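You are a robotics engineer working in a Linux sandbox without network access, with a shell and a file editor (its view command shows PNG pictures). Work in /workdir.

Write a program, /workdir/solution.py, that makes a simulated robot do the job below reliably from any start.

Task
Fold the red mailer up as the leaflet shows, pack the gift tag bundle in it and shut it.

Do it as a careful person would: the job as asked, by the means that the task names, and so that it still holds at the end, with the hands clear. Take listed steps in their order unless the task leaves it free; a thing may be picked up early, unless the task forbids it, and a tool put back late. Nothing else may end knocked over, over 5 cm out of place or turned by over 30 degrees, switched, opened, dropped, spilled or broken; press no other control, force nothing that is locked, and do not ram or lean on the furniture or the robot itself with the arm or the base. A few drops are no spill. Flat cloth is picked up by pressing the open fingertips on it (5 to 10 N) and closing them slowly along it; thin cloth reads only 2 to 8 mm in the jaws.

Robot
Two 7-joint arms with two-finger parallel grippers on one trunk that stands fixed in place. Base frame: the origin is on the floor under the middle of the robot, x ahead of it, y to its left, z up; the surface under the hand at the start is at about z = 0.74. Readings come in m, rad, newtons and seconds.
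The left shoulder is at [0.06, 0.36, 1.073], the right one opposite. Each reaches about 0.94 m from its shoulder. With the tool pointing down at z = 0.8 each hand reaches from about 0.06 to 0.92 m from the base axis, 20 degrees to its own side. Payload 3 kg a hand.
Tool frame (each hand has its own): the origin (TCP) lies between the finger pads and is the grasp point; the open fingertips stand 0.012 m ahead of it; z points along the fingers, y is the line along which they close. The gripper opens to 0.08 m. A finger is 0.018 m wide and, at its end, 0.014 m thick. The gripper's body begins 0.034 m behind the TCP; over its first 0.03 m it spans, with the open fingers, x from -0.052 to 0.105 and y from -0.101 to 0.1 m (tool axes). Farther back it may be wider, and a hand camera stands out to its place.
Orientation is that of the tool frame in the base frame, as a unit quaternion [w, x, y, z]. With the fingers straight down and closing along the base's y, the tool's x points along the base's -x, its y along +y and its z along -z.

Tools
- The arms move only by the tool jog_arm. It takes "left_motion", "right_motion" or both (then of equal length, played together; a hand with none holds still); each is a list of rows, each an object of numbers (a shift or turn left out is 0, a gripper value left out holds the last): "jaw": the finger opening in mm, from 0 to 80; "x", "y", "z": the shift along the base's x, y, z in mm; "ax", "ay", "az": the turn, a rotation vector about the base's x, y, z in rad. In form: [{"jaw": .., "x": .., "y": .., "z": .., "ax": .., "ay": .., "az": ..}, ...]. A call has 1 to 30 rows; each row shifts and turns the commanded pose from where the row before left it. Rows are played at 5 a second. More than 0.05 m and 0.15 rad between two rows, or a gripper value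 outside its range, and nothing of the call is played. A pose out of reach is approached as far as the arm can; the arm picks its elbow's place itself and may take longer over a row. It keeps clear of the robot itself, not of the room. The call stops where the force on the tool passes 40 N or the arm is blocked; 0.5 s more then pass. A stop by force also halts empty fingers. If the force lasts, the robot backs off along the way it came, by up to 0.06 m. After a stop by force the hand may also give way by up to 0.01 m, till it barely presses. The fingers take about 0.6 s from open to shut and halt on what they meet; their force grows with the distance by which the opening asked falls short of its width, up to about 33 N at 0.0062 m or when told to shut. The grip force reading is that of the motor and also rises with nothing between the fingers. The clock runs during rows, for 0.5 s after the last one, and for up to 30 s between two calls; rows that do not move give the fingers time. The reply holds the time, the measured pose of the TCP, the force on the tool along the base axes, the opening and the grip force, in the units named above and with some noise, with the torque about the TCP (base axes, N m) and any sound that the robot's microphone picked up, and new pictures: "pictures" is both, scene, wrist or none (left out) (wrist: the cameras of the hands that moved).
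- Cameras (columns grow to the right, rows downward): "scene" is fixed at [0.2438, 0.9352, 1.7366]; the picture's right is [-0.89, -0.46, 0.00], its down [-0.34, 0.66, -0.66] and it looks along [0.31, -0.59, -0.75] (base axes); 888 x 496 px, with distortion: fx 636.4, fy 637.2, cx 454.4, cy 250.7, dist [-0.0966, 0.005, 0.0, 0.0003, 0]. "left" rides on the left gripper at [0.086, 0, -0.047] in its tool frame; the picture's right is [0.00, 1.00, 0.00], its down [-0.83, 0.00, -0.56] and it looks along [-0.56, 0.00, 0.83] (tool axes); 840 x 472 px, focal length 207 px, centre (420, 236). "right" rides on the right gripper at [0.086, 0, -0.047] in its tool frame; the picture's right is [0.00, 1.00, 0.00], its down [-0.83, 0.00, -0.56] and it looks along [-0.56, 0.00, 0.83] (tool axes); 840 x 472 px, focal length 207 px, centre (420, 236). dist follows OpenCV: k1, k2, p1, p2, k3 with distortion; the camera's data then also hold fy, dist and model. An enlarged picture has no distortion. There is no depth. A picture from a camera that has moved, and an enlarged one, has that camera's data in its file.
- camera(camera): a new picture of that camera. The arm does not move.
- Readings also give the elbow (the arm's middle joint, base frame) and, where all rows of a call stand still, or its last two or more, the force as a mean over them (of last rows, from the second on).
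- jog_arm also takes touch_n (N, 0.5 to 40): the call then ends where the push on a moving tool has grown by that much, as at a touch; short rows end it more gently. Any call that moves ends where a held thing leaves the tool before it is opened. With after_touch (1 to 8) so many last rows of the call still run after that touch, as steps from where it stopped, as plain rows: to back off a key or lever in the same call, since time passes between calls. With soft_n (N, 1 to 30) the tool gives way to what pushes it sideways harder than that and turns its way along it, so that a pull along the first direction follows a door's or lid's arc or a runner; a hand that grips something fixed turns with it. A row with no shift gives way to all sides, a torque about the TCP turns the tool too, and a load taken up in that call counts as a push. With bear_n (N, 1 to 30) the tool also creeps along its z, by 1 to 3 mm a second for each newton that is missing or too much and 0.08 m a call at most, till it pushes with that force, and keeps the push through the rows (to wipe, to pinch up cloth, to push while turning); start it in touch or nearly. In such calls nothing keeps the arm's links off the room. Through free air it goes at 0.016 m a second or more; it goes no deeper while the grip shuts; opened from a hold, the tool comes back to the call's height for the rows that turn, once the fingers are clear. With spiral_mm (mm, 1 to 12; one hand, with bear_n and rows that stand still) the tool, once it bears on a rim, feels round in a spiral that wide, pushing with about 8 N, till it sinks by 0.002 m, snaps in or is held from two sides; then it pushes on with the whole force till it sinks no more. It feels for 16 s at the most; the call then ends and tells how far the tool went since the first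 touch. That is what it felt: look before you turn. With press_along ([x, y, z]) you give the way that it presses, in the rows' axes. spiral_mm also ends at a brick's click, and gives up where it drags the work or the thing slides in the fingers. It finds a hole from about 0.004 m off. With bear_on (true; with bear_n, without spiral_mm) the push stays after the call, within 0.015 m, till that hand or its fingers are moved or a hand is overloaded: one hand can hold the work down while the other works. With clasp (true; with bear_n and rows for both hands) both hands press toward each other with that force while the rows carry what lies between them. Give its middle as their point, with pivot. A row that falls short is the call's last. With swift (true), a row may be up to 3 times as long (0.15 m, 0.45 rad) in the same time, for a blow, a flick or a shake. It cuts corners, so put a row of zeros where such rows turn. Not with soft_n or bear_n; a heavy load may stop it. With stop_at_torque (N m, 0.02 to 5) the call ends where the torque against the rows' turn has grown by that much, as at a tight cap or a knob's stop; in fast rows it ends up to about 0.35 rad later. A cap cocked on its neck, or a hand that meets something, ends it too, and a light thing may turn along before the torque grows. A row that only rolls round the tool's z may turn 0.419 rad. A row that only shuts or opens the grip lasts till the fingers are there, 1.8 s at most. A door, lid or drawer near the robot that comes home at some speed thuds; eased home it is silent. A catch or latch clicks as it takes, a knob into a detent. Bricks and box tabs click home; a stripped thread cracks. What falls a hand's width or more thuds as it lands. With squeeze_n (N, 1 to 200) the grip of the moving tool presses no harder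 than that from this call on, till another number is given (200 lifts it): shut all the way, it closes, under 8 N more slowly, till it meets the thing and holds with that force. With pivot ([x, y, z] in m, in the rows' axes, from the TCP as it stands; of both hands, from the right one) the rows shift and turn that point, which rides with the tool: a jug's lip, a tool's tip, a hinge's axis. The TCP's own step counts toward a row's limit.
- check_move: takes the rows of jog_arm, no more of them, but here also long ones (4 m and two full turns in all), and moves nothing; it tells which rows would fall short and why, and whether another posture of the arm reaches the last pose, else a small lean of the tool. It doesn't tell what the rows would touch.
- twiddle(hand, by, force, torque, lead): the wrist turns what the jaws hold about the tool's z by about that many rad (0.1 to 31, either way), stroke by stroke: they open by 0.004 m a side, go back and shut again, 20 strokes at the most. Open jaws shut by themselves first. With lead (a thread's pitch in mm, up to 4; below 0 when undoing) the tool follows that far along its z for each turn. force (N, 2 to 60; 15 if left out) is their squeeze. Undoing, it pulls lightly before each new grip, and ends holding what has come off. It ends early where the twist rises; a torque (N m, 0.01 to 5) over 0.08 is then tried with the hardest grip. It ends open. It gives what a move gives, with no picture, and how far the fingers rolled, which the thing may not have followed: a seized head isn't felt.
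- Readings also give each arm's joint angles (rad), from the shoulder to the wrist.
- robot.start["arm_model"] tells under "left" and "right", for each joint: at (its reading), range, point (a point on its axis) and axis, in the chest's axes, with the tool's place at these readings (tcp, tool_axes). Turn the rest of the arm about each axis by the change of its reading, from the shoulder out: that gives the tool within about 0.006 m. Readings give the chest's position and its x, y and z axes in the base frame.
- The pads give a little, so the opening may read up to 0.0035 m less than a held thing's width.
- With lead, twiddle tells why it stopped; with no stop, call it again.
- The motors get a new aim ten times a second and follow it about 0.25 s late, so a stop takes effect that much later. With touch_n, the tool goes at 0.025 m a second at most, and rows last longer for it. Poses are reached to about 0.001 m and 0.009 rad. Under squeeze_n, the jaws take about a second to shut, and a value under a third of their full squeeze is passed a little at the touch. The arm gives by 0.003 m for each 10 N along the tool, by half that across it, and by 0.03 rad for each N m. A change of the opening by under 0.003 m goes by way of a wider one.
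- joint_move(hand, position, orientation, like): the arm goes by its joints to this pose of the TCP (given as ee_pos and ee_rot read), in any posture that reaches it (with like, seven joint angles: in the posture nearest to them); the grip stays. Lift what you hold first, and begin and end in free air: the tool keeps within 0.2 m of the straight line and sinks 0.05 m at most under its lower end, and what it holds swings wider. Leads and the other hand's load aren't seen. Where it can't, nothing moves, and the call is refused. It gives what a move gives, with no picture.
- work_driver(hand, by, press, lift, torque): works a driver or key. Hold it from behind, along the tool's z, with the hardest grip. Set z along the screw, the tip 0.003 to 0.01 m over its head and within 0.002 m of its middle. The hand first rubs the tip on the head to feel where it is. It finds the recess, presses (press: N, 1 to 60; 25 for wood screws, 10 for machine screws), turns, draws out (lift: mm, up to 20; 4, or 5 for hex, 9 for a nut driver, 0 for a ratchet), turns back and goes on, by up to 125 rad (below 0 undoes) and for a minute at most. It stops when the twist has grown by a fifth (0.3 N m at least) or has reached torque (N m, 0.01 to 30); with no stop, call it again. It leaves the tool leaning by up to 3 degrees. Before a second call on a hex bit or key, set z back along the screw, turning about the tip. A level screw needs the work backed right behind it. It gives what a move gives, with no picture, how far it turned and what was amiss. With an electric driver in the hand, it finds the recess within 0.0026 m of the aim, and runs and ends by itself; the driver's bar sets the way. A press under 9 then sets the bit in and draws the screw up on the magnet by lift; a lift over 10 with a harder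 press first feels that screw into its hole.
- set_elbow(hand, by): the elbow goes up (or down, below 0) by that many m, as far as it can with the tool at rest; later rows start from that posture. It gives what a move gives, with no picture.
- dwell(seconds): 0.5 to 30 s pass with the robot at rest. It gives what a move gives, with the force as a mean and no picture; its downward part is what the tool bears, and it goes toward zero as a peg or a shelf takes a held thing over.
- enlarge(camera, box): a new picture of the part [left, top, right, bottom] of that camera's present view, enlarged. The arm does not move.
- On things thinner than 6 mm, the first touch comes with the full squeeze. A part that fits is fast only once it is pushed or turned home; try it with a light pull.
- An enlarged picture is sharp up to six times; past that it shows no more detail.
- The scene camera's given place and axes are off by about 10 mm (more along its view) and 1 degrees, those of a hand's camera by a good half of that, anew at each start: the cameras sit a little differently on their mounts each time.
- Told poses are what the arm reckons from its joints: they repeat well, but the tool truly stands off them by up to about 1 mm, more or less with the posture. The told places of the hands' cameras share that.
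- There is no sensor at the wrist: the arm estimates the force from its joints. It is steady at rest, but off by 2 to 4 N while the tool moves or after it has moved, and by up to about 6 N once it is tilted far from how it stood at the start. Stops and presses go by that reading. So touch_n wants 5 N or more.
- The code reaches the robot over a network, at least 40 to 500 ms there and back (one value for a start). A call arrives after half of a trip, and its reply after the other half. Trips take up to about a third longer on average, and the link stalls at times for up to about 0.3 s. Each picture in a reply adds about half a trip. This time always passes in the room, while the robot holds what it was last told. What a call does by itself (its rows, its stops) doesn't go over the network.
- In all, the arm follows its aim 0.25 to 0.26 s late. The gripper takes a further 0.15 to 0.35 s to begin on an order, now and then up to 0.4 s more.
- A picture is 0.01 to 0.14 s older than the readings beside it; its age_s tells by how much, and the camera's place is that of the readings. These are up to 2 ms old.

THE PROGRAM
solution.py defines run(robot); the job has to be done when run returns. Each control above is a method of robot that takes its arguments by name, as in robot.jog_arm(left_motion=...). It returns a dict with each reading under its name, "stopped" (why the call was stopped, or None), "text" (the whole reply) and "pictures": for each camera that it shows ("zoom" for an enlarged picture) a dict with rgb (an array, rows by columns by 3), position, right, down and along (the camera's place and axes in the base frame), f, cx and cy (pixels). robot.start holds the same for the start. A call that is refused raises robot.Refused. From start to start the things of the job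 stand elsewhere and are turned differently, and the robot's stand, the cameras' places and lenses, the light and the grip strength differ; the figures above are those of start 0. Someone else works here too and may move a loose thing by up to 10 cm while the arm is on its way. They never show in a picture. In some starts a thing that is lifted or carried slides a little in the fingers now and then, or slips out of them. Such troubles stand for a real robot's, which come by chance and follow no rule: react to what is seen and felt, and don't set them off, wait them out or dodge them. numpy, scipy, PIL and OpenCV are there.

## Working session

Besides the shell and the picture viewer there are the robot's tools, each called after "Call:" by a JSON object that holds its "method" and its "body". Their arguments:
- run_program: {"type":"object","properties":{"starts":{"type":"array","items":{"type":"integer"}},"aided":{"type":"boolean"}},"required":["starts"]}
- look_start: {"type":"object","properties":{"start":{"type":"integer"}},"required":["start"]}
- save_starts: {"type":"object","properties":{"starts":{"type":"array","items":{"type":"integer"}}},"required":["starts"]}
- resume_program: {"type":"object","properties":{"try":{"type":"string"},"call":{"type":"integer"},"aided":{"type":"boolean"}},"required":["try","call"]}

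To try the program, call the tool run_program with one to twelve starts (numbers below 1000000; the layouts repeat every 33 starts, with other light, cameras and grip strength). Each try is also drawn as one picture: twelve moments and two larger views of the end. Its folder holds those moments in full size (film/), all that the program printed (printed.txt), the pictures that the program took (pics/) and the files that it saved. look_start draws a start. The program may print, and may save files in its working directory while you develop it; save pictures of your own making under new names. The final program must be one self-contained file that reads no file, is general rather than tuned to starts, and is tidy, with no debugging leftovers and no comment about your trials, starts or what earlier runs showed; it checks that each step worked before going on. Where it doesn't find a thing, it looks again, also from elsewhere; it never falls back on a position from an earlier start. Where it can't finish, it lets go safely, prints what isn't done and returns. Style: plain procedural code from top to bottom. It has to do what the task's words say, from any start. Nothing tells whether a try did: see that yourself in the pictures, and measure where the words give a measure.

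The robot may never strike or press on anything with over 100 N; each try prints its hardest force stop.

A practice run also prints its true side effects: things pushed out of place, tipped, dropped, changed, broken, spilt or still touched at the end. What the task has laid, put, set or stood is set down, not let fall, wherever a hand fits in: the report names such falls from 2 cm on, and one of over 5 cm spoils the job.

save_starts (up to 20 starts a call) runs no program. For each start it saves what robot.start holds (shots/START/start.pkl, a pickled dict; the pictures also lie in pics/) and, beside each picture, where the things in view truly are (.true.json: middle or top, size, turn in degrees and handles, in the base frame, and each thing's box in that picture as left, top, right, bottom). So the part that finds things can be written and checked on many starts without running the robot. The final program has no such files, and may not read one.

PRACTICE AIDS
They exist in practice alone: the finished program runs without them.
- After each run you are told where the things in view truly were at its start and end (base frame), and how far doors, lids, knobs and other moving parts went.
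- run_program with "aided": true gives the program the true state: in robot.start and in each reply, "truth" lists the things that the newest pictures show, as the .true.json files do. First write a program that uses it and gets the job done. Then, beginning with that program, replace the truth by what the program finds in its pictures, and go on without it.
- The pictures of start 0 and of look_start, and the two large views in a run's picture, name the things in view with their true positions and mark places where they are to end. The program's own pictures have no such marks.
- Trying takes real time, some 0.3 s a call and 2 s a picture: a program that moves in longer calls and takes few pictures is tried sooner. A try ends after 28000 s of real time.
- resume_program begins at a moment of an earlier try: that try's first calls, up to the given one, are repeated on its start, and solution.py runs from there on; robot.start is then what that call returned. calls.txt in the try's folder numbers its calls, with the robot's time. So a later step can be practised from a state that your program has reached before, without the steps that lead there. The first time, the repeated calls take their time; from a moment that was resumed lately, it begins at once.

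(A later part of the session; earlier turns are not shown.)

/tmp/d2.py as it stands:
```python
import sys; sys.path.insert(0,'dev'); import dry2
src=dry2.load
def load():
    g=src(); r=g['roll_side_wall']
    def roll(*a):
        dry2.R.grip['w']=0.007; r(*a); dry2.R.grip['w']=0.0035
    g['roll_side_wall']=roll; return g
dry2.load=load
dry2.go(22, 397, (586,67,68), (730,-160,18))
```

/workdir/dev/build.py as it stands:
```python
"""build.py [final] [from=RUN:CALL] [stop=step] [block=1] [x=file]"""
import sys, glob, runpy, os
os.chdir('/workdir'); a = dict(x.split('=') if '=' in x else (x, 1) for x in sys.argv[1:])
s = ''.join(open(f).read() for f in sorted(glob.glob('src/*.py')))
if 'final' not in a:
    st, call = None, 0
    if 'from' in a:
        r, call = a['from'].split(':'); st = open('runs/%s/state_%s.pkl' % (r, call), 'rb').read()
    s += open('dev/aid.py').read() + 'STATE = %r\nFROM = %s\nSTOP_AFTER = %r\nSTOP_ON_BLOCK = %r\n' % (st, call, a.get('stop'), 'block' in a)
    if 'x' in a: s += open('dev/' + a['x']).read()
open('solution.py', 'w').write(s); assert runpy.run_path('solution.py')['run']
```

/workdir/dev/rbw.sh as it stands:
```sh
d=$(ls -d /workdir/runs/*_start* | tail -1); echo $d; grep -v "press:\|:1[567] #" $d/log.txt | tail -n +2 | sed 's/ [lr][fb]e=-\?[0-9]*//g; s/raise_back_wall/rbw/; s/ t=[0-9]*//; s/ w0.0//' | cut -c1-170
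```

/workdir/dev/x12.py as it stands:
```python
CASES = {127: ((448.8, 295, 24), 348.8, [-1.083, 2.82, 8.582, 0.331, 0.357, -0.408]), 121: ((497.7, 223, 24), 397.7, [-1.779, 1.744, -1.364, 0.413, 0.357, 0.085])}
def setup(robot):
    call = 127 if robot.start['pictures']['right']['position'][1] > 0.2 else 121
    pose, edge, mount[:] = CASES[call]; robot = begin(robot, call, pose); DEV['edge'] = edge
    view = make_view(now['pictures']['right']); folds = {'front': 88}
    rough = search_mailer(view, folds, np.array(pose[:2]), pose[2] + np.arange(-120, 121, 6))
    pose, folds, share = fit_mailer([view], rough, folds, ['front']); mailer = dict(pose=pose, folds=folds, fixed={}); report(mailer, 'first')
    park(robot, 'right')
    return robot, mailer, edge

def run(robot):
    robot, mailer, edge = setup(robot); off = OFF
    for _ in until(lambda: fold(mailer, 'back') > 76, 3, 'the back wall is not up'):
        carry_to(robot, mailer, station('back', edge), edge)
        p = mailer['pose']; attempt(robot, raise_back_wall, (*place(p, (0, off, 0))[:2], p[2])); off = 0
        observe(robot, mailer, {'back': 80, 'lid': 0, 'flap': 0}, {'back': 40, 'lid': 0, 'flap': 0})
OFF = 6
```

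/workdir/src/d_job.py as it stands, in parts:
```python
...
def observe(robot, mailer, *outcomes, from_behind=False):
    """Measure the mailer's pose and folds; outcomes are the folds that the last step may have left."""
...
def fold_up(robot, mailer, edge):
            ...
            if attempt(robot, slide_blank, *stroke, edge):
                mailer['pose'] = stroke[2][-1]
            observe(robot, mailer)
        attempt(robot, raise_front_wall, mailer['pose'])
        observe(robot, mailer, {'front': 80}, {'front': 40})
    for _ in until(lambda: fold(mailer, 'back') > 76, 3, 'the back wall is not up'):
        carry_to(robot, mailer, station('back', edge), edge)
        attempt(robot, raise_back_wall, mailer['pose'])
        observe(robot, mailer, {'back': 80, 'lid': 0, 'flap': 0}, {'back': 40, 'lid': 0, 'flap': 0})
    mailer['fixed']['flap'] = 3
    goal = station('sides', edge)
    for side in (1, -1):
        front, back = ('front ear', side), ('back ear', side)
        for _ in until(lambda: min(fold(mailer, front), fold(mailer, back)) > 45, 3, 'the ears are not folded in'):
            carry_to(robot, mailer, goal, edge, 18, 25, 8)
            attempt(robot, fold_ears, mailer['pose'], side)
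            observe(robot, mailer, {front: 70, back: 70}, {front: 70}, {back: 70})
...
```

Call:
{"method": "resume_program", "body": {"try": "075_start125", "call": 127, "aided": true}}

```text
start 125: the program ran to its end; ended at 305 s after 18 calls; force stops 0; side effects: none; picture: runs/078_start125/film.png
truly, at the start (base frame, m): red mailer middle [0.586, 0.178, 0.741], turned 9.0 degrees; gift tag bundle middle [0.67, -0.147, 0.751], turned -121.0 degrees; red mailer inside top [0.585, 0.182, 0.742], turned 9.0 degrees; red mailer left back ear middle [0.469, 0.238, 0.741], turned to 0.0 degrees (shut 90.0, open 0.0); red mailer left lid wing middle [0.468, 0.32, 0.741], turned to 0.0 degrees (shut 90.0, open 0.0); red mailer back wall middle [0.574, 0.256, 0.741], turned to -0.0 degrees (shut 90.0, open 0.0); red mailer left outer wall middle [0.476, 0.161, 0.741], turned to -0.0 degrees (shut 90.0, open 0.0); red mailer left wall top middle [0.449, 0.157, 0.741], turned to 0.0 degrees (shut 90.0, open 0.0); red mailer lid middle [0.563, 0.332, 0.741], turned to -0.0 degrees (shut 90.0, open 0.0); red mailer left inner wall middle [0.423, 0.153, 0.741], turned to 0.0 degrees (shut 90.0, open 0.0); red mailer left front ear middle [0.492, 0.086, 0.741], turned to -0.0 degrees (shut 90.0, open 0.0); red mailer tuck flap middle [0.552, 0.406, 0.741], turned to -0.0 degrees (shut 90.0, open 0.0); red mailer front wall middle [0.598, 0.101, 0.741], turned to 0.0 degrees (shut 90.0, open 0.0); red mailer right back ear middle [0.68, 0.27, 0.741], turned to 0.0 degrees (shut 90.0, open 0.0); red mailer right lid wing middle [0.657, 0.348, 0.741], turned to 0.0 degrees (shut 90.0, open 0.0); red mailer right outer wall middle [0.696,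 0.194, 0.741], turned to -0.0 degrees (shut 90.0, open 0.0)
truly, at the end (base frame, m): red mailer middle [0.451, 0.291, 0.741], turned 25.0 degrees; gift tag bundle middle [0.408, -0.246, 0.751], turned 179.0 degrees; red mailer inside top [0.45, 0.295, 0.742], turned 25.0 degrees; red mailer right lid wing middle [0.506, 0.403, 0.841], turned to 0.2 degrees (shut 90.0, open 0.0); red mailer tuck flap middle [0.407, 0.388, 0.908], turned to 0.1 degrees (shut 90.0, open 0.0); red mailer right back ear middle [0.524, 0.389, 0.764], turned to -7.5 degrees (shut 90.0, open 0.0); red mailer lid middle [0.419, 0.362, 0.839], turned to -16.4 degrees (shut 90.0, open 0.0); red mailer right inner wall middle [0.601, 0.36, 0.741], turned to -0.0 degrees (shut 90.0, open 0.0); reindeer hind leg middle [0.552, -0.489, 0.754], turned -90.0 degrees; red mailer right wall top middle [0.577, 0.348, 0.741], turned to 0.0 degrees (shut 90.0, open 0.0); red mailer right outer wall middle [0.552, 0.337, 0.741], turned to 0.0 degrees (shut 90.0, open 0.0); reindeer foreleg middle [0.552, -0.547, 0.754], turned -90.0 degrees; red mailer right front ear middle [0.573, 0.275, 0.764], turned to -28.1 degrees (shut 90.0, open 0.0); red mailer back wall middle [0.428, 0.342, 0.766], turned to 84.1 degrees (shut 90.0, open 0.0); ribbed rest middle [0.552, -0.575, 0.746], turned 0.0 degrees; reindeer hind leg middle [0.552, -0.603, 0.754], turned -90.0 degrees
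truly, parts that move: red mailer left back ear turns from 90 (shut) to 0 (open) degrees: 0 at the start, -22.5 to 0.5 on the way, -7.5 at the end; red mailer left lid wing turns from 90 (shut) to 0 (open) degrees: 0 at the start, 0 to 0.2 on the way, 0.2 at the end; red mailer back wall turns from 90 (shut) to 0 (open) degrees: -0 at the start, -0 to 150.5 on the way, 84.1 at the end; red mailer left outer wall turns from 90 (shut) to 0 (open) degrees: -0 at the start, -0 to 0.2 on the way, 0 at the end; red mailer left wall top turns from 90 (shut) to 0 (open) degrees: 0 at the start, 0 to 0 on the way, -0 at the end; red mailer lid turns from 90 (shut) to 0 (open) degrees: -0 at the start, -41.5 to 7.4 on the way, -16.4 at the end; red mailer left inner wall turns from 90 (shut) to 0 (open) degrees: 0 at the start, 0 to 0.1 on the way, 0 at the end; red mailer left front ear turns from 90 (shut) to 0 (open) degrees: -0 at the start, -28.2 to -0 on the way, -28.1 at the end
```

```bash
bash /workdir/dev/rbw.sh
```

```text
/workdir/runs/078_start125
  rbw:18 #135 L[-41.1 68.8 131.7] f[3 1 1] R[0.8 -6.0 6.3] f[1 1 19] | bwa=82 fwa=89 l=7 tf=1 [-1 -0 1] y-0 t0
  rbw:18 #136 L[-40.7 32.2 24.7] f[1 5 9] R[0.7 -6.0 6.2] f[1 1 18] | bwa=138 fwa=88 l=-42 [-1 -0 1] y-0 t0
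  rbw:21 #137 L[-41.1 31.5 22.1] f[2 -0 4] R[0.8 -68.7 9.7] f[1 0 -1] | bwa=138 fwa=85 l=-18 [-0 -4 1] y-0 t0
  rbw:23 #138 L[-40.0 24.4 15.8] f[2 2 9] R[0.0 -68.4 9.9] f[0 -1 -1] | bwa=150 fwa=97 l=-26 [0 -7 1] y1 t0
  rbw:24 #139 L[-40.3 152.2 54.2] f[2 0 -0] R[0.2 -68.1 9.8] f[0 -1 -1] | bwa=84 fwa=89 l=-16 [-1 -5 1] y1 t0
  rbw:26 #140 L[-40.4 152.4 54.1] f[2 0 -0] R[-0.4 -96.4 15.2] f[2 -1 -0] | bwa=84 fwa=89 l=-16 [-1 -5 1] y1 t0
* seen #145 [452.6 290.9 24.6] sh0.72 err[-1.4 0.7 0.4] front=89 back=86 lid=-20 flap=5 | bwa=84 l=-16
```

```bash
cd /workdir; python - <<'EOF'
old = "observe(robot, mailer, {'back': 80, 'lid': 0, 'flap': 0}, {'back': 40, 'lid': 0, 'flap': 0})"
new = "observe(robot, mailer, *({'back': back, 'lid': lid, 'flap': 0} for back, lid in ((85, -15), (63, -12), (40, 0))))"
for f in ('src/d_job.py', 'dev/x12.py'):
    s = open(f).read(); assert old in s; open(f, 'w').write(s.replace(old, new).replace('OFF = 6', 'OFF = 14'))
EOF
python dev/build.py x=x12.py
```

```text
(no output)
```

Call:
{"method": "resume_program", "body": {"try": "075_start125", "call": 127, "aided": true}}

```text
start 125: the program ran to its end; ended at 367 s after 36 calls; force stops 0; side effects: none; picture: runs/079_start125/film.png
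truly, at the start (base frame, m): red mailer middle [0.586, 0.178, 0.741], turned 9.0 degrees; gift tag bundle middle [0.67, -0.147, 0.751], turned -121.0 degrees; red mailer inside top [0.585, 0.182, 0.742], turned 9.0 degrees; red mailer left back ear middle [0.469, 0.238, 0.741], turned to 0.0 degrees (shut 90.0, open 0.0); red mailer left lid wing middle [0.468, 0.32, 0.741], turned to 0.0 degrees (shut 90.0, open 0.0); red mailer back wall middle [0.574, 0.256, 0.741], turned to -0.0 degrees (shut 90.0, open 0.0); red mailer left outer wall middle [0.476, 0.161, 0.741], turned to -0.0 degrees (shut 90.0, open 0.0); red mailer left wall top middle [0.449, 0.157, 0.741], turned to 0.0 degrees (shut 90.0, open 0.0); red mailer lid middle [0.563, 0.332, 0.741], turned to -0.0 degrees (shut 90.0, open 0.0); red mailer left inner wall middle [0.423, 0.153, 0.741], turned to 0.0 degrees (shut 90.0, open 0.0); red mailer left front ear middle [0.492, 0.086, 0.741], turned to -0.0 degrees (shut 90.0, open 0.0); red mailer tuck flap middle [0.552, 0.406, 0.741], turned to -0.0 degrees (shut 90.0, open 0.0); red mailer front wall middle [0.598, 0.101, 0.741], turned to 0.0 degrees (shut 90.0, open 0.0); red mailer right back ear middle [0.68, 0.27, 0.741], turned to 0.0 degrees (shut 90.0, open 0.0); red mailer right lid wing middle [0.657, 0.348, 0.741], turned to 0.0 degrees (shut 90.0, open 0.0); red mailer right outer wall middle [0.696, 0.194, 0.741], turned to -0.0 degrees (shut 90.0, open 0.0)
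truly, at the end (base frame, m): red mailer middle [0.449, 0.292, 0.741], turned 26.0 degrees; gift tag bundle middle [0.408, -0.246, 0.751], turned 179.0 degrees; red mailer inside top [0.448, 0.295, 0.742], turned 26.0 degrees; red mailer right lid wing middle [0.504, 0.399, 0.842], turned to 0.2 degrees (shut 90.0, open 0.0); red mailer tuck flap middle [0.407, 0.378, 0.911], turned to -0.1 degrees (shut 90.0, open 0.0); red mailer right back ear middle [0.518, 0.393, 0.764], turned to -15.8 degrees (shut 90.0, open 0.0); red mailer right inner wall middle [0.598, 0.364, 0.741], turned to 0.0 degrees (shut 90.0, open 0.0); reindeer hind leg middle [0.552, -0.489, 0.754], turned -90.0 degrees; red mailer lid middle [0.418, 0.356, 0.84], turned to -17.6 degrees (shut 90.0, open 0.0); red mailer right wall top middle [0.574, 0.353, 0.741], turned to 0.0 degrees (shut 90.0, open 0.0); red mailer right outer wall middle [0.549, 0.341, 0.741], turned to 0.0 degrees (shut 90.0, open 0.0); reindeer foreleg middle [0.552, -0.547, 0.754], turned -90.0 degrees; red mailer right front ear middle [0.573, 0.277, 0.762], turned to -27.7 degrees (shut 90.0, open 0.0); red mailer back wall middle [0.426, 0.34, 0.766], turned to 88.4 degrees (shut 90.0, open 0.0); ribbed rest middle [0.552, -0.575, 0.746], turned 0.0 degrees; reindeer hind leg middle [0.552, -0.603, 0.754], turned -90.0 degrees
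truly, parts that move: red mailer left back ear turns from 90 (shut) to 0 (open) degrees: 0 at the start, -37.7 to 0.5 on the way, -15.8 at the end; red mailer left lid wing turns from 90 (shut) to 0 (open) degrees: 0 at the start, 0 to 0.2 on the way, 0.2 at the end; red mailer back wall turns from 90 (shut) to 0 (open) degrees: -0 at the start, -0 to 155.4 on the way, 88.4 at the end; red mailer left outer wall turns from 90 (shut) to 0 (open) degrees: -0 at the start, -0 to 0.1 on the way, 0.1 at the end; red mailer left wall top turns from 90 (shut) to 0 (open) degrees: 0 at the start, 0 to 0 on the way, -0 at the end; red mailer lid turns from 90 (shut) to 0 (open) degrees: -0 at the start, -43.7 to 7.3 on the way, -17.6 at the end; red mailer left inner wall turns from 90 (shut) to 0 (open) degrees: 0 at the start, 0 to 0.1 on the way, 0 at the end; red mailer left front ear turns from 90 (shut) to 0 (open) degrees: -0 at the start, -28.2 to -0 on the way, -27.5 at the end
```

```bash
bash /workdir/dev/rbw.sh
```

```text
/workdir/runs/079_start125
  rbw:18 #135 L[-41.8 76.9 131.7] f[3 -0 1] R[-0.8 3.3 6.2] f[-1 1 20] | fwa=89 [-1 -0 1] y-0 t0
  rbw:18 #136 L[-41.5 39.9 21.5] f[2 0 -0] R[-0.8 3.3 6.2] f[-0 1 18] | fwa=89 [-1 -0 1] y-0 t0
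  rbw:21 #137 L[-41.5 40.0 21.6] f[1 1 0] R[-0.3 -59.5 9.2] f[-0 -1 0] | fwa=89 [-2 5 1] y-0 t0
  rbw:23 #138 L[-41.3 32.0 12.9] f[2 1 0] R[-0.5 -59.4 9.1] f[-1 -1 1] | fwa=89 [-2 5 1] y-0 t0
  rbw:24 #139 L[-41.4 161.6 53.8] f[3 -0 -1] R[-0.5 -59.4 9.1] f[-1 -2 0] | fwa=89 [-2 5 1] y-0 t0
  rbw:26 #140 L[-41.3 161.0 53.8] f[3 1 0] R[-0.4 -87.8 15.3] f[0 -2 -0] | fwa=89 [-2 5 1] y-0 t0
* seen #145 [446.9 298.9 24.4] sh0.87 err[-0.8 0.4 -0.4] front=89 |
  rbw:18 #152 L[-41.9 62.6 132.2] f[2 1 1] R[0.1 -10.4 6.2] f[0 1 18] | bwa=85 fwa=84 l=7 tf=1 [-1 0 1] y-0 t0
  rbw:18 #153 L[-41.7 27.8 24.5] f[3 7 10] R[0.2 -10.4 6.1] f[1 1 17] | bwa=142 fwa=84 l=-44 [-1 0 1] y-0 t0
  rbw:21 #154 L[-41.9 25.5 22.6] f[2 0 3] R[-0.2 -74.1 10.1] f[1 -1 -0] | bwa=145 fwa=81 l=-18 [-1 -1 1] y-0 t0
  rbw:23 #155 L[-41.4 19.0 16.9] f[2 4 14] R[-0.5 -74.0 9.8] f[1 1 -1] | bwa=155 fwa=81 l=-30 [-1 -4 1] y-0 t0
  rbw:24 #156 L[-41.6 147.0 54.1] f[2 -0 1] R[-0.1 -74.0 9.7] f[1 0 0] | bwa=88 fwa=81 l=-18 [-1 -7 1] y2 t0
  rbw:26 #157 L[-41.6 147.0 54.1] f[2 0 0] R[-0.5 -101.7 15.6] f[1 0 -0] | bwa=88 fwa=81 l=-18 [-1 -7 1] y2 t0
* seen #163 [450.5 291.6 26.1] sh0.73 err[-1.2 1.0 -0.1] front=81 back=91 lid=-22 flap=4 | bwa=88 l=-18
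```

```bash
cd /workdir && python dev/build.py final && wc -l solution.py && python /tmp/d2.py 2>&1 | tail -20; ls runs | tail -20
```

```text
1027 solution.py
!! press:6<raise_back_wall:14: table=1(r cam/table)
!! raise_back_wall:16: table=6(l body/table)
!! raise_back_wall:17: table=6(l body/table)
!! raise_back_wall:21: arms=12(block/block) table=6(r cam/table)
!! roll_side_wall:12<roll:1<close_side:9: arms=17(body/block)
!! roll_side_wall:12<roll:1<close_side:9: arms=15(body/block)
!! roll_side_wall:14<roll:1<close_side:9: arms=9(body/block)
!! roll_side_wall:14<roll:1<close_side:9: arms=9(body/block)
!! roll_side_wall:14<roll:1<close_side:9: arms=10(body/block)
!! roll_side_wall:14<roll:1<close_side:9: arms=11(body/block)
!! roll_side_wall:14<roll:1<close_side:9: arms=16(body/block)
!! roll_side_wall:12<roll:1<close_side:9: arms=17(block/body)
!! roll_side_wall:12<roll:1<close_side:9: arms=15(block/body)
!! roll_side_wall:14<roll:1<close_side:9: arms=9(block/body)
!! roll_side_wall:14<roll:1<close_side:9: arms=9(block/body)
!! roll_side_wall:14<roll:1<close_side:9: arms=9(block/body)
!! roll_side_wall:14<roll:1<close_side:9: arms=11(block/body)
!! roll_side_wall:14<roll:1<close_side:9: arms=16(block/body)
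The mailer is folded, packed and shut.
t=684 calls 305
074_start120
074_start121
074_start122
074_start123
075_start124
075_start125
075_start126
075_start127
075_start128
075_start129
075_start130
075_start131
075_start134
075_start140
075_start142
075_start143
076_start125
077_start125
078_start125
079_start125
```

```bash
cd /workdir && sed -n 1,380p solution.py
```

```text
"""Fold a roll-end mailer, pack the gift tag bundle in it and shut it.

Lengths are in mm and angles in degrees; heights count from the mat.  A pose on the mat is
(x, y, yaw).  Mailer axes: u runs along the front wall, v from the front wall to the lid.
"""
import contextlib
import itertools
import re

import cv2
import numpy as np
from scipy.optimize import least_squares
from scipy.spatial.transform import Rotation

MAT = 740.0                      # height of the mat in the base frame
HANDS = ('left', 'right')
SHOULDER = {'left': np.array([60, 360]), 'right': np.array([60, -360])}
REACH = 765                      # from a shoulder, along the mat, with the fingers straight down
REST = {'left': (610, 520, 135), 'right': (630, -330, -135)}
POSTURE = {'left': (-0.28, 0.18, 0, 2.1, 0, 0.86, -1.06), 'right': (0.05, 0.18, 0, 2.1, 0, 0.86, -0.73)}   # joints at REST, elbow up
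NOSE = (-9, 0, 12)               # fingertip edge away from the hand camera (tool frame)
HEEL = (9, 0, 12)                # fingertip edge on the camera's side
TIP = (0, 0, 12)
TCP = (0, 0, 0)

aim = {}                         # commanded (position, rotation) of each hand
now = {}                         # newest readings
heard = []                       # sounds picked up since the list was last cleared


class Unfinished(Exception):
    """The job cannot go on; the text says what is not done."""


class Blocked(Exception):
    """A move or a grip did not go as planned; the step has to be looked at again."""


# ---------------------------------------------------------------- moving

def turn(axis, degrees):
    return Rotation.from_euler(axis, degrees, degrees=True).as_matrix()


def wrap(degrees):
    return (degrees + 180) % 360 - 180


def place(pose, point):
    """A point given in the axes of a pose on the mat, in the base frame."""
    return np.array([pose[0], pose[1], MAT]) + turn('z', pose[2]) @ np.array(point, float)


def way(pose, point, az, lean=0, spot=TIP, jaw=None):
    """Waypoint that puts a spot of the tool on a point.

    The fingers point down with the camera toward az; lean tips the wrist toward the camera.
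    """
    rot = turn('z', pose[2] + az) @ turn('y', lean) @ np.diag([1.0, -1, -1])
    return place(pose, point) - rot @ np.array(spot, float), rot, jaw


def measured(hand):
    w, x, y, z = now[hand + '_ee_rot']
    return np.array(now[hand + '_ee_pos']) * 1000, Rotation.from_quat([x, y, z, w]).as_matrix()


def note(reply):
    now.update(reply)
    for sounds in re.findall(r'^heard:(.*)', reply['text'], re.MULTILINE):
        heard.extend(sound.strip() for sound in sounds.split(','))


def turn_between(start, end):
    return Rotation.from_matrix(end[1] @ start[1].T).as_rotvec()


def row_between(start, end):
    row = dict(zip(('x', 'y', 'z', 'ax', 'ay', 'az'), map(float, [*(end[0] - start[0]), *turn_between(start, end)])))
    return row if end[2] is None else dict(row, jaw=float(end[2]))


def move(robot, ways, step=45, spin=0.14, tries=3, **options):
    """Run one or both hands through their waypoints, by at most step mm and spin rad a row.

    A stop that has not pushed the hands off their course was only a knock, and the move goes on.
    """
    stations = {hand: [aim[hand]] for hand in ways}
    for goals in zip(*ways.values()):
        legs = [(path, path[-1], goal) for path, goal in zip(stations.values(), goals)]
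        size = max(max(np.linalg.norm(end[0] - start[0]) / step, np.linalg.norm(turn_between(start, end)) / spin) for _, start, end in legs)
        for share in np.linspace(0, 1, int(size - 1e-6) + 2)[1:]:
            for path, start, end in legs:
                path.append((start[0] + share * (end[0] - start[0]),
                             Rotation.from_rotvec(share * turn_between(start, end)).as_matrix() @ start[1], end[2]))
    for first in range(0, min(map(len, stations.values())) - 1, 30):
        parts = {hand: path[first:first + 31] for hand, path in stations.items()}
        note(robot.jog_arm(**{hand + '_motion': list(map(row_between, part, part[1:])) for hand, part in parts.items()}, **options))
        if now['stopped']:
            row = re.search(r'row (\d+)', now['stopped'])
            rest = {hand: path[first + (int(row[1]) if row else 1):] for hand, path in stations.items()}
            rest = {hand: rest.get(hand) or [shifted(hand, 0)] * min(map(len, rest.values())) for hand in HANDS}
            aim.update({hand: measured(hand) for hand in HANDS})
            on_course = step <= 12 and not options and all(np.linalg.norm(aim[hand][0] - rest[hand][0][0]) < step + 14 for hand in HANDS)
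            if not tries or not (on_course or 'left the tool' in now['stopped']):
                raise Blocked
            return move(robot, rest, step / 2, spin, tries - 1)
    aim.update({hand: path[-1][:2] for hand, path in stations.items()})
    if any(np.linalg.norm((measured(hand)[0] - aim[hand][0]) * (1, 1, 0.4)) > 15 for hand in ways):
        raise Blocked


def shifted(hand, shift, jaw=None):
    return aim[hand][0] + shift, aim[hand][1], jaw


def raised(hand, height):
    """The hand's present pose, lifted until the TCP is at least that high."""
    return shifted(hand, [0, 0, max(0.0, MAT + height - aim[hand][0][2])])


def bear_down(hand, depth, touch=None):
    """Waypoint that pushes on from a touch by depth, about 2 N for each mm, without skidding outward."""
    position, rot = (touch or aim[hand])[:2]
    inward = SHOULDER[hand] - position[:2]
    return position + depth * np.array([*(0.3 * inward / np.linalg.norm(inward)), -1]), rot, None


def swing(hand, goal):
    """Waypoints to a goal that turn the hand through the side its last joint can reach."""
    middle = 100 if hand == 'left' else -100
    start = aim[hand]
    headings = [middle + wrap(np.degrees(np.arctan2(-rot[0, 1], rot[1, 1])) + 180 - middle) for rot in (start[1], goal[1])]
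    tilts = [Rotation.from_matrix(turn('z', -az) @ rot) for az, rot in zip(headings, (start[1], goal[1]))]
    bend = (tilts[1] * tilts[0].inv()).as_rotvec()
    return [(start[0] + t * (goal[0] - start[0]),
             turn('z', headings[0] + t * (headings[1] - headings[0])) @ (Rotation.from_rotvec(t * bend) * tilts[0]).as_matrix(),
             goal[2]) for t in (1 / 3, 2 / 3, 1)]


def travel(robot, goals, height=225):
    """Up, across and turned, to above a waypoint for each hand."""
    if any(aim[hand][0][2] < MAT + height - 1 for hand in goals):
        move(robot, {hand: [shifted(hand, [0, 0, 4]), shifted(hand, [0, 0, 12]), raised(hand, height)] for hand in goals})
    aim.update({hand: measured(hand) for hand in goals if np.linalg.norm(measured(hand)[0] - aim[hand][0]) > 1.5})
    move(robot, {hand: swing(hand, (np.array([*goal[0][:2], max(goal[0][2], MAT + height)]), goal[1], goal[2]))
                 for hand, goal in goals.items()})


def park(robot, *hands):
    """Take the hands up and aside, open, and undo the drift of their elbows.

    An arm that has wound a joint up to its end on the way goes on by its joints, if the hands are above the mailer.
    """
    goals = {hand: way(REST[hand], (0, 0, 220), 0, jaw=80) for hand in hands}
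    away = {hand: goal for hand, goal in goals.items() if np.linalg.norm(goal[0] - aim[hand][0]) > 5}
    try:
        if away:
            travel(robot, away)
    except Blocked:
        aim.update({hand: measured(hand) for hand in away})
        if min(aim[hand][0][2] for hand in away) < MAT + 150:
            raise
    for hand, (position, rot, _) in goals.items():
        if abs(np.subtract(now[hand + '_joint angles'], POSTURE[hand])).max() > 0.2:
            note(robot.joint_move(hand=hand, position=(position / 1000).tolist(),
                                  orientation=np.roll(Rotation.from_matrix(rot).as_quat(), 1).tolist(), like=POSTURE[hand]))
            aim[hand] = measured(hand)


def let_go(robot, hand):
    move(robot, {hand: [shifted(hand, 0, 25)] * 3 + [shifted(hand, [0, 0, 40], 40)]})


def back_out(robot):
    """After a blocked move: open what may hold something, and draw the hands back the way their fingers point."""
    aim.update({hand: measured(hand) for hand in HANDS})
    for hand in sorted(HANDS, key=lambda hand: -now[hand + '_width']):
        try:
            if now[hand + '_width'] > 0.0007:
                move(robot, {hand: [shifted(hand, 0, 70)] * 4}, squeeze_n=200)
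            move(robot, {hand: [shifted(hand, -50 * aim[hand][1][:, 2])]}, step=10)
        except Blocked:
            aim[hand] = measured(hand)


def attempt(robot, step, *details):
    """Do one step and take the hands aside; False if it was blocked."""
    try:
        step(robot, *details)
        park(robot, *HANDS)
        return True
    except Blocked:
        back_out(robot)
        park(robot, *HANDS)
        return False


def until(done, count, fault):
    """Rounds of a loop that repeats a step, count times at most, until it has worked."""
    for _ in range(count):
        if done():
            return
        yield
    if not done():
        raise Unfinished(fault)


# ---------------------------------------------------------------- the mailer's shape

def both_sides(half):
    return half + [(-u, v) for u, v in reversed(half)]


def cut_pattern():
    """Panels of the blank: name, parent, crease (axis, place) and flat outline."""
    panels = [
        ('base', None, None, both_sides([(85.85, -53.5), (85.85, 53.5)])),
        ('front', 'base', ('v', -53.5), both_sides([(0, -93), (7, -96), (10, -103), (83.35, -103), (83.35, -53.5)])),
        ('back', 'base', ('v', 53.5), both_sides([(83.35, 53.5), (83.35, 103.5)])),
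        ('lid', 'back', ('v', 103.5), both_sides([(78.5, 103.5), (78.5, 208)])),
        ('flap', 'lid', ('v', 208), both_sides([(74, 208), (74, 234), (71.3, 244.5), (64, 251.8), (54, 254.5)]))]
    for side in (1, -1):
        ear = [(83.35, 55.5), (133.5, 55.5), (133.5, 86), (110, 100.5), (83.35, 102)]
        for name, parent, crease, outline in (
                ('front ear', 'front', 83.35, [(u, -v) for u, v in ear]),
                ('back ear', 'back', 83.35, ear),
                ('wing', 'lid', 77.45, [(77.45, 105), (100, 119), (112, 135), (120.5, 152), (120.5, 189), (77.45, 204)]),
                ('outer', 'base', 85.85, [(85.85, -54.3), (135.75, -54.3), (135.75, 54.3), (85.85, 54.3)]),
                ('ridge', ('outer', side), 135.75, [(135.75, -53), (140.55, -53), (140.55, 53), (135.75, 53)]),
                ('inner', ('ridge', side), 140.55, [(140.55, -51.5), (190.5, -48.5), (190.5, 48.5), (140.55, 51.5)])):
            panels.append(((name, side), parent, ('u', side * crease), [(side * u, v) for u, v in outline]))
    return panels


PANELS = cut_pattern()


def panel_corners(pose, folds):
    """Corners of every panel in the base frame; folds maps a panel's name to its angle."""
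    frames = {None: (turn('z', pose[2]), place(pose, (0, 0, 1.2)))}
    corners = []
    for name, parent, crease, outline in PANELS:
        rot, origin = frames[parent]
        if folds.get(name):
            axis, at = crease
            point = np.array([at, 0, 0] if axis == 'u' else [0, at, 0])
            bend = turn('y', -np.sign(at) * folds[name]) if axis == 'u' else turn('x', np.sign(at) * folds[name])
            rot, origin = rot @ bend, origin + rot @ (point - bend @ point)
        frames[name] = rot, origin
        corners.append(origin + np.array(outline) @ rot[:, :2].T)
    return corners


# ---------------------------------------------------------------- seeing

CLEAR_ROWS = 280                 # the hand hides the picture below this row
GRID = np.meshgrid(np.arange(250, 1100, 2.0), np.arange(-650, 750, 2.0), indexing='ij')
mount = np.zeros(6)              # error of the right hand camera's told place and axes


def make_view(picture):
    rgb = cv2.GaussianBlur(picture['rgb'].astype(np.float32), (0, 0), 0.7)
    red, green, blue = np.moveaxis(rgb + 6, 2, 0)
    return dict(origin=np.array(picture['position']) * 1000, f=picture['f'], centre=np.array([picture['cx'], picture['cy']]) - 0.5,
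                axes=np.column_stack([picture['right'], picture['down'], picture['along']]),
                light=np.log(red + green + blue), yellow=np.log(green / blue), tint=red - green,
                red=((red > 1.6 * green) & (red > 1.5 * blue) & (green < 1.35 * blue)).astype(np.float32))


def eye(view, error=mount):
    return view['origin'] + view['axes'] @ error[:3], view['axes'] @ Rotation.from_rotvec(error[3:], degrees=True).as_matrix()


def project(view, points, error=mount):
    origin, axes = eye(view, error)
    local = (points - origin) @ axes
    return view['centre'] + view['f'] * local[..., :2] / np.maximum(local[..., 2:], 1)


def sample(image, pixels):
    """Values at pixel positions; NaN outside the clear part of the picture."""
    pixels = np.clip(pixels, -9, 2000).astype(np.float32)
    return cv2.remap(image[:CLEAR_ROWS], pixels[..., 0], pixels[..., 1], cv2.INTER_LINEAR, borderValue=np.nan)


def from_above(view, layer, height=0):
    """A layer of the view laid out on GRID at a height."""
    return sample(view[layer], project(view, np.stack([*GRID, np.full_like(GRID[0], MAT + height)], -1)))


def filled(shape, polygons):
    mask = np.zeros(shape, np.uint8)
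    for polygon in polygons:
        cv2.fillPoly(mask, [np.round(np.clip(polygon, -3000, 3000) * 8).astype(np.int32)], 1, shift=3)
    return mask.astype(np.float32)


def search_mailer(view, folds, about, yaws):
    """Rough pose at which the mailer's outline covers the red best."""
    red = np.nan_to_num(2 * from_above(view, 'red')[::2, ::2] - 1)
    red = cv2.copyMakeBorder(red, 80, 80, 80, 80, cv2.BORDER_CONSTANT, value=0)
    origin = eye(view)[0]
    found = []
    for yaw in yaws:
        cast = [origin + (corners - origin) * (origin[2] - MAT) / (origin[2] - corners[:, 2:]) for corners in panel_corners((*about, yaw), folds)]
        inside = filled((161, 161), [(corners[:, 1::-1] - about[::-1]) / 4 + 80 for corners in cast])
        score = cv2.matchTemplate(red, 1.5 * inside - 0.5 * cv2.dilate(inside, np.ones((9, 9))), cv2.TM_CCORR)
        row, column = np.unravel_index(score.argmax(), score.shape)
        found.append((score.max(), GRID[0][2 * row, 0], GRID[1][0, 2 * column], yaw))
    return max(found)[1:]


def rim_weights():
    """Matrices that turn the stacked corners into points on the edges and into their directions."""
    points, ways, first = [], [], 0
    total = sum(len(panel[3]) for panel in PANELS)
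    for *_, outline in PANELS:
        ends = np.eye(total)[first:first + len(outline)]
        for i in range(len(outline)):
            count = int(np.hypot(*np.subtract(outline[i], outline[i - 1])) // 6)
            points += [ends[i - 1] + (k + 0.5) / count * (ends[i] - ends[i - 1]) for k in range(count)]
            ways += [(ends[i] - ends[i - 1]) / 100] * count
        first += len(outline)
    return np.array(points), np.array(ways)


RIM, RIM_WAYS = rim_weights()


def match_outline(view, corners, error, reach):
    """For the rim points on the model's outline: their normals and where the red ends along them."""
    stacked = np.vstack(corners)
    pixels = project(view, RIM @ stacked, error)
    along = project(view, (RIM + RIM_WAYS) @ stacked, error) - pixels
    normal = along[:, ::-1] * [1, -1] / (np.linalg.norm(along, axis=1, keepdims=True) + 1e-9)
    model = filled(view['red'].shape, [project(view, panel, error) for panel in corners])
    sides = sample(model, pixels[:, None] + np.array([-5, -2.5, 2.5, 5])[:, None] * normal[:, None])
    outward = (sides[:, 1] > 0.9) & (sides[:, 2:].sum(1) < 0.1)
    inward = (sides[:, 2] > 0.9) & (sides[:, :2].sum(1) < 0.1)
    index = np.flatnonzero(outward | inward)
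    if not len(index):
        return index, np.zeros((0, 2)), np.zeros((0, 2)), 0
    normal = normal[index] * np.where(outward[index], 1, -1)[:, None]
    steps = np.arange(-reach - 2, reach + 2.1, 0.5)
    line = pixels[index, None] + steps[:, None] * normal[:, None]
    red, tint = sample(view['red'], line), sample(view['tint'], line)
    drop = np.nan_to_num((tint[:, 2:-6] - tint[:, 6:-2]) * (red[:, :-8] > 0.5) * (red[:, 8:] < 0.5))
    best = (drop / (1 + (steps[4:-4] / reach) ** 2)).argmax(1)
    near = np.clip(drop - 0.6 * drop[np.arange(len(best)), best, None], 0, None) * (abs(np.arange(drop.shape[1]) - best[:, None]) <= 3)
    good = near.sum(1) > 0
    offset = near[good] @ steps[4:-4] / near[good].sum(1)
    return index[good], normal[good], pixels[index[good]] + offset[:, None] * normal[good], len(index)


def fit_mailer(views, pose, folds, loose=(), calibrate=False):
    """Refine the pose, the loose folds and, if asked, the camera's mount on the outline in the views.

    Returns the pose, the folds and the share of the outline that was found where the model has it.
    """
    start = np.array([*pose, *(folds[name] for name in loose), *(mount if calibrate else ())], float)
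    slack = np.array([50, 50, 20] + [8] * len(loose) + [4, 4, 4, 0.5, 0.5, 0.5] * calibrate)

    def unpack(values):
        return panel_corners(values[:3], {**folds, **dict(zip(loose, values[3:]))}), values[-6:] if calibrate else mount

    def misses(values):
        corners, error = unpack(values)
        points = RIM @ np.vstack(corners)
        return np.concatenate([((project(view, points[index], error) - seen) * normal).sum(1)
                               for view, (index, normal, seen, _) in zip(views, matches)] + [(values - start) / slack])
    values = start
    for reach in (20, 14, 9, 6, 4, 3):
        matches = [match_outline(view, *unpack(values), reach) for view in views]
        values = least_squares(misses, values, loss='cauchy', f_scale=reach / 5, x_scale=slack, max_nfev=8).x
    if calibrate:
        mount[:] = values[-6:]
    share = (abs(misses(values)[:-len(start)]) < 1.5).sum() / max(40, sum(match[3] for match in matches))
    return (values[0], values[1], wrap(values[2])), {**folds, **dict(zip(loose, values[3:]))}, share
```

Call:
{"method": "run_program", "body": {"starts": [158,162,144,145,146,147,148,149,150,151,152,153]}}

```text
start 158: the program ran to its end; ended at 788 s after 348 calls; force stops 1, the hardest at 40 N; side effects: none; picture: runs/080_start158/film.png
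truly, at the start (base frame, m): red mailer middle [0.586, 0.178, 0.741], turned 9.0 degrees; gift tag bundle middle [0.67, -0.147, 0.751], turned -121.0 degrees; red mailer inside top [0.585, 0.182, 0.742], turned 9.0 degrees; red mailer left lid wing middle [0.468, 0.32, 0.741], turned to 0.0 degrees (shut 90.0, open 0.0); red mailer lid middle [0.563, 0.332, 0.741], turned to -0.0 degrees (shut 90.0, open 0.0); leaflet middle [0.911, 0.05, 0.871], turned -94.0 degrees; red mailer tuck flap middle [0.552, 0.406, 0.741], turned to -0.0 degrees (shut 90.0, open 0.0); red mailer back wall middle [0.574, 0.256, 0.741], turned to -0.0 degrees (shut 90.0, open 0.0); red mailer left back ear middle [0.469, 0.238, 0.741], turned to 0.0 degrees (shut 90.0, open 0.0); red mailer front wall middle [0.598, 0.101, 0.741], turned to 0.0 degrees (shut 90.0, open 0.0); red mailer right front ear middle [0.703, 0.118, 0.741], turned to -0.0 degrees (shut 90.0, open 0.0); red mailer right lid wing middle [0.657, 0.348, 0.741], turned to 0.0 degrees (shut 90.0, open 0.0); red mailer left outer wall middle [0.476, 0.161, 0.741], turned to -0.0 degrees (shut 90.0, open 0.0); red mailer left wall top middle [0.449, 0.157, 0.741], turned to 0.0 degrees (shut 90.0, open 0.0); red mailer right back ear middle [0.68, 0.27, 0.741], turned to 0.0 degrees (shut 90.0, open 0.0); red mailer left front ear middle [0.492, 0.086, 0.741], turned to -0.0 degrees (shut 90.0, open 0.0)
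truly, at the end (base frame, m): red mailer middle [0.512, 0.014, 0.741], turned -1.0 degrees; gift tag bundle middle [0.512, 0.015, 0.753], turned -89.0 degrees; red mailer inside top [0.512, 0.018, 0.742], turned -1.0 degrees; reindeer hind leg middle [0.552, -0.489, 0.754], turned -90.0 degrees; ribbed rest middle [0.552, -0.575, 0.746], turned 0.0 degrees; reindeer hind leg middle [0.552, -0.603, 0.754], turned -90.0 degrees; brush tree middle [0.647, 0.825, 0.78], turned -90.0 degrees; red mailer front wall middle [0.512, -0.04, 0.766], turned to 89.5 degrees (shut 90.0, open 0.0); red mailer right front ear middle [0.596, -0.018, 0.765], turned to 89.5 degrees (shut 90.0, open 0.0); red mailer tuck flap middle [0.512, -0.038, 0.765], turned to 88.2 degrees (shut 90.0, open 0.0); brush tree middle [0.562, 0.835, 0.78], turned -90.0 degrees; red mailer right wall top middle [0.596, 0.013, 0.791], turned to 87.4 degrees (shut 90.0, open 0.0); red mailer right lid wing middle [0.587, 0.012, 0.771], turned to 99.0 degrees (shut 90.0, open 0.0); red mailer right outer wall middle [0.598, 0.013, 0.766], turned to 89.5 degrees (shut 90.0, open 0.0); red mailer right inner wall middle [0.593, 0.013, 0.767], turned to 91.8 degrees (shut 90.0, open 0.0); reindeer foreleg middle [0.552, -0.661, 0.754], turned -90.0 degrees
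truly, parts that move: red mailer left lid wing turns from 90 (shut) to 0 (open) degrees: 0 at the start, 0 to 172 on the way, 100.9 at the end; red mailer lid turns from 90 (shut) to 0 (open) degrees: -0 at the start, -42.7 to 91.3 on the way, 91.3 at the end; red mailer tuck flap turns from 90 (shut) to 0 (open) degrees: -0 at the start, -0.2 to 115.3 on the way, 88.2 at the end; red mailer back wall turns from 90 (shut) to 0 (open) degrees: -0 at the start, -0.2 to 153.9 on the way, 91 at the end; red mailer left back ear turns from 90 (shut) to 0 (open) degrees: 0 at the start, -31.9 to 150.7 on the way, 89.5 at the end; red mailer front wall turns from 90 (shut) to 0 (open) degrees: 0 at the start, 0 to 161.2 on the way, 89.5 at the end; red mailer right front ear turns from 90 (shut) to 0 (open) degrees: -0 at the start, -70.4 to 160.9 on the way, 89.5 at the end; red mailer right lid wing turns from 90 (shut) to 0 (open) degrees: 0 at the start, -0.3 to 172 on the way, 99 at the end
The mailer is folded, packed and shut.

start 162: the program ran to its end; ended at 727 s after 327 calls; force stops 0; side effects: none; picture: runs/080_start162/film.png
truly, at the start (base frame, m): red mailer middle [0.633, 0.129, 0.741], turned -161.0 degrees; gift tag bundle middle [0.681, -0.209, 0.751], turned -147.0 degrees; red mailer inside top [0.634, 0.125, 0.742], turned -161.0 degrees; red mailer front wall middle [0.607, 0.202, 0.741], turned to 0.0 degrees (shut 90.0, open 0.0); red mailer right front ear middle [0.507, 0.166, 0.741], turned to -0.0 degrees (shut 90.0, open 0.0); red mailer left front ear middle [0.708, 0.237, 0.741], turned to -0.0 degrees (shut 90.0, open 0.0); red mailer right lid wing middle [0.595, -0.052, 0.741], turned to 0.0 degrees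 (shut 90.0, open 0.0); red mailer right outer wall middle [0.528, 0.092, 0.741], turned to -0.0 degrees (shut 90.0, open 0.0); red mailer right wall top middle [0.503, 0.082, 0.741], turned to 0.0 degrees (shut 90.0, open 0.0); red mailer right inner wall middle [0.477, 0.074, 0.741], turned to 0.0 degrees (shut 90.0, open 0.0); red mailer right back ear middle [0.558, 0.021, 0.741], turned to 0.0 degrees (shut 90.0, open 0.0); red mailer tuck flap middle [0.709, -0.088, 0.741], turned to -0.0 degrees (shut 90.0, open 0.0); red mailer left outer wall middle [0.738, 0.166, 0.741], turned to -0.0 degrees (shut 90.0, open 0.0); red mailer lid middle [0.685, -0.018, 0.741], turned to -0.0 degrees (shut 90.0, open 0.0); red mailer left wall top middle [0.763, 0.175, 0.741], turned to 0.0 degrees (shut 90.0, open 0.0); red mailer back wall middle [0.659, 0.055, 0.741], turned to -0.0 degrees (shut 90.0, open 0.0)
truly, at the end (base frame, m): red mailer middle [0.56, 0.01, 0.741], turned -1.0 degrees; gift tag bundle middle [0.562, 0.019, 0.753], turned -89.0 degrees; red mailer inside top [0.56, 0.014, 0.742], turned -1.0 degrees; reindeer hind leg middle [0.602, -0.539, 0.754], turned -90.0 degrees; brush tree middle [0.612, 0.785, 0.78], turned -90.0 degrees; brush tree middle [0.697, 0.775, 0.78], turned -90.0 degrees; red mailer front wall middle [0.559, -0.043, 0.766], turned to 89.0 degrees (shut 90.0, open 0.0); lamp post middle [0.517, 0.805, 0.778], turned -90.0 degrees; red mailer tuck flap middle [0.559, -0.041, 0.765], turned to 88.7 degrees (shut 90.0, open 0.0); red mailer right front ear middle [0.643, -0.022, 0.765], turned to 89.5 degrees (shut 90.0, open 0.0); ribbed rest middle [0.602, -0.625, 0.746], turned 0.0 degrees; red mailer right wall top middle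 [0.644, 0.009, 0.791], turned to 87.4 degrees (shut 90.0, open 0.0); red mailer lid middle [0.56, 0.01, 0.789], turned to 90.8 degrees (shut 90.0, open 0.0); red mailer right lid wing middle [0.635, 0.007, 0.771], turned to 99.3 degrees (shut 90.0, open 0.0); red mailer right inner wall middle [0.641, 0.009, 0.767], turned to 91.9 degrees (shut 90.0, open 0.0); red mailer right outer wall middle [0.646, 0.009, 0.766], turned to 89.5 degrees (shut 90.0, open 0.0)
truly, parts that move: red mailer front wall turns from 90 (shut) to 0 (open) degrees: 0 at the start, -0.1 to 161.4 on the way, 89 at the end; red mailer right front ear turns from 90 (shut) to 0 (open) degrees: -0 at the start, -69.9 to 159.7 on the way, 89.5 at the end; red mailer left front ear turns from 90 (shut) to 0 (open) degrees: -0 at the start, -72.2 to 160 on the way, 89.5 at the end; red mailer right lid wing turns from 90 (shut) to 0 (open) degrees: 0 at the start, -1.3 to 172 on the way, 99.3 at the end; red mailer right outer wall turns from 90 (shut) to 0 (open) degrees: -0 at the start, -0 to 90.5 on the way, 89.5 at the end; red mailer right wall top turns from 90 (shut) to 0 (open) degrees: 0 at the start, -0.1 to 100.4 on the way, 87.4 at the end; red mailer right inner wall turns from 90 (shut) to 0 (open) degrees: 0 at the start, 0 to 108.3 on the way, 91.9 at the end; red mailer right back ear turns from 90 (shut) to 0 (open) degrees: 0 at the start, -12.5 to 153.1 on the way, 89.5 at the end
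The mailer is folded, packed and shut.

start 144: the program ran to its end; ended at 741 s after 320 calls; force stops 0; side effects: none; picture: runs/080_start144/film.png
truly, at the start (base frame, m): red mailer middle [0.587, 0.108, 0.741], turned -43.0 degrees; gift tag bundle middle [0.634, -0.118, 0.751], turned 140.0 degrees; red mailer inside top [0.59, 0.111, 0.742], turned -43.0 degrees; red mailer left inner wall middle [0.466, 0.22, 0.741], turned to 0.0 degrees (shut 90.0, open 0.0); red mailer left wall top middle [0.486, 0.202, 0.741], turned to 0.0 degrees (shut 90.0, open 0.0); red mailer left outer wall middle [0.506, 0.184, 0.741], turned to -0.0 degrees (shut 90.0, open 0.0); red mailer left back ear middle [0.561, 0.237, 0.741], turned to 0.0 degrees (shut 90.0, open 0.0); red mailer left front ear middle [0.457, 0.124, 0.741], turned to -0.0 degrees (shut 90.0, open 0.0); red mailer left lid wing middle [0.624, 0.289, 0.741], turned to 0.0 degrees (shut 90.0, open 0.0); red mailer back wall middle [0.641, 0.166, 0.741], turned to -0.0 degrees (shut 90.0, open 0.0); red mailer right front ear middle [0.613, -0.02, 0.741], turned to -0.0 degrees (shut 90.0, open 0.0); red mailer front wall middle [0.534, 0.051, 0.741], turned to 0.0 degrees (shut 90.0, open 0.0); red mailer lid middle [0.693, 0.223, 0.741], turned to -0.0 degrees (shut 90.0, open 0.0); red mailer right inner wall middle [0.709, -0.004, 0.741], turned to 0.0 degrees (shut 90.0, open 0.0); red mailer right wall top middle [0.689, 0.015, 0.741], turned to 0.0 degrees (shut 90.0, open 0.0); red mailer right outer wall middle [0.669, 0.033, 0.741], turned to -0.0 degrees (shut 90.0, open 0.0)
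truly, at the end (base frame, m): red mailer middle [0.613, 0.014, 0.741], turned 0.0 degrees; gift tag bundle middle [0.612, 0.017, 0.753], turned -90.0 degrees; red mailer inside top [0.613, 0.018, 0.742], turned 0.0 degrees; reindeer hind leg middle [0.652, -0.49, 0.754], turned -90.0 degrees; reindeer foreleg middle [0.652, -0.547, 0.754], turned -90.0 degrees; ribbed rest middle [0.652, -0.575, 0.746], turned 0.0 degrees; reindeer hind leg middle [0.652, -0.604, 0.754], turned -90.0 degrees; red mailer front wall middle [0.613, -0.039, 0.766], turned to 89.8 degrees (shut 90.0, open 0.0); red mailer tuck flap middle [0.613, -0.037, 0.765], turned to 87.8 degrees (shut 90.0, open 0.0); brush tree middle [0.662, 0.835, 0.78], turned -90.0 degrees; red mailer right front ear middle [0.696, -0.017, 0.764], turned to 89.5 degrees (shut 90.0, open 0.0); red mailer left front ear middle [0.529, -0.015, 0.764], turned to 89.5 degrees (shut 90.0, open 0.0); red mailer lid middle [0.613, 0.015, 0.789], turned to 91.6 degrees (shut 90.0, open 0.0); brush tree middle [0.747, 0.825, 0.78], turned -90.0 degrees; red mailer right wall top middle [0.697, 0.014, 0.791], turned to 87.9 degrees (shut 90.0, open 0.0); lamp post middle [0.567, 0.855, 0.778], turned -90.0 degrees
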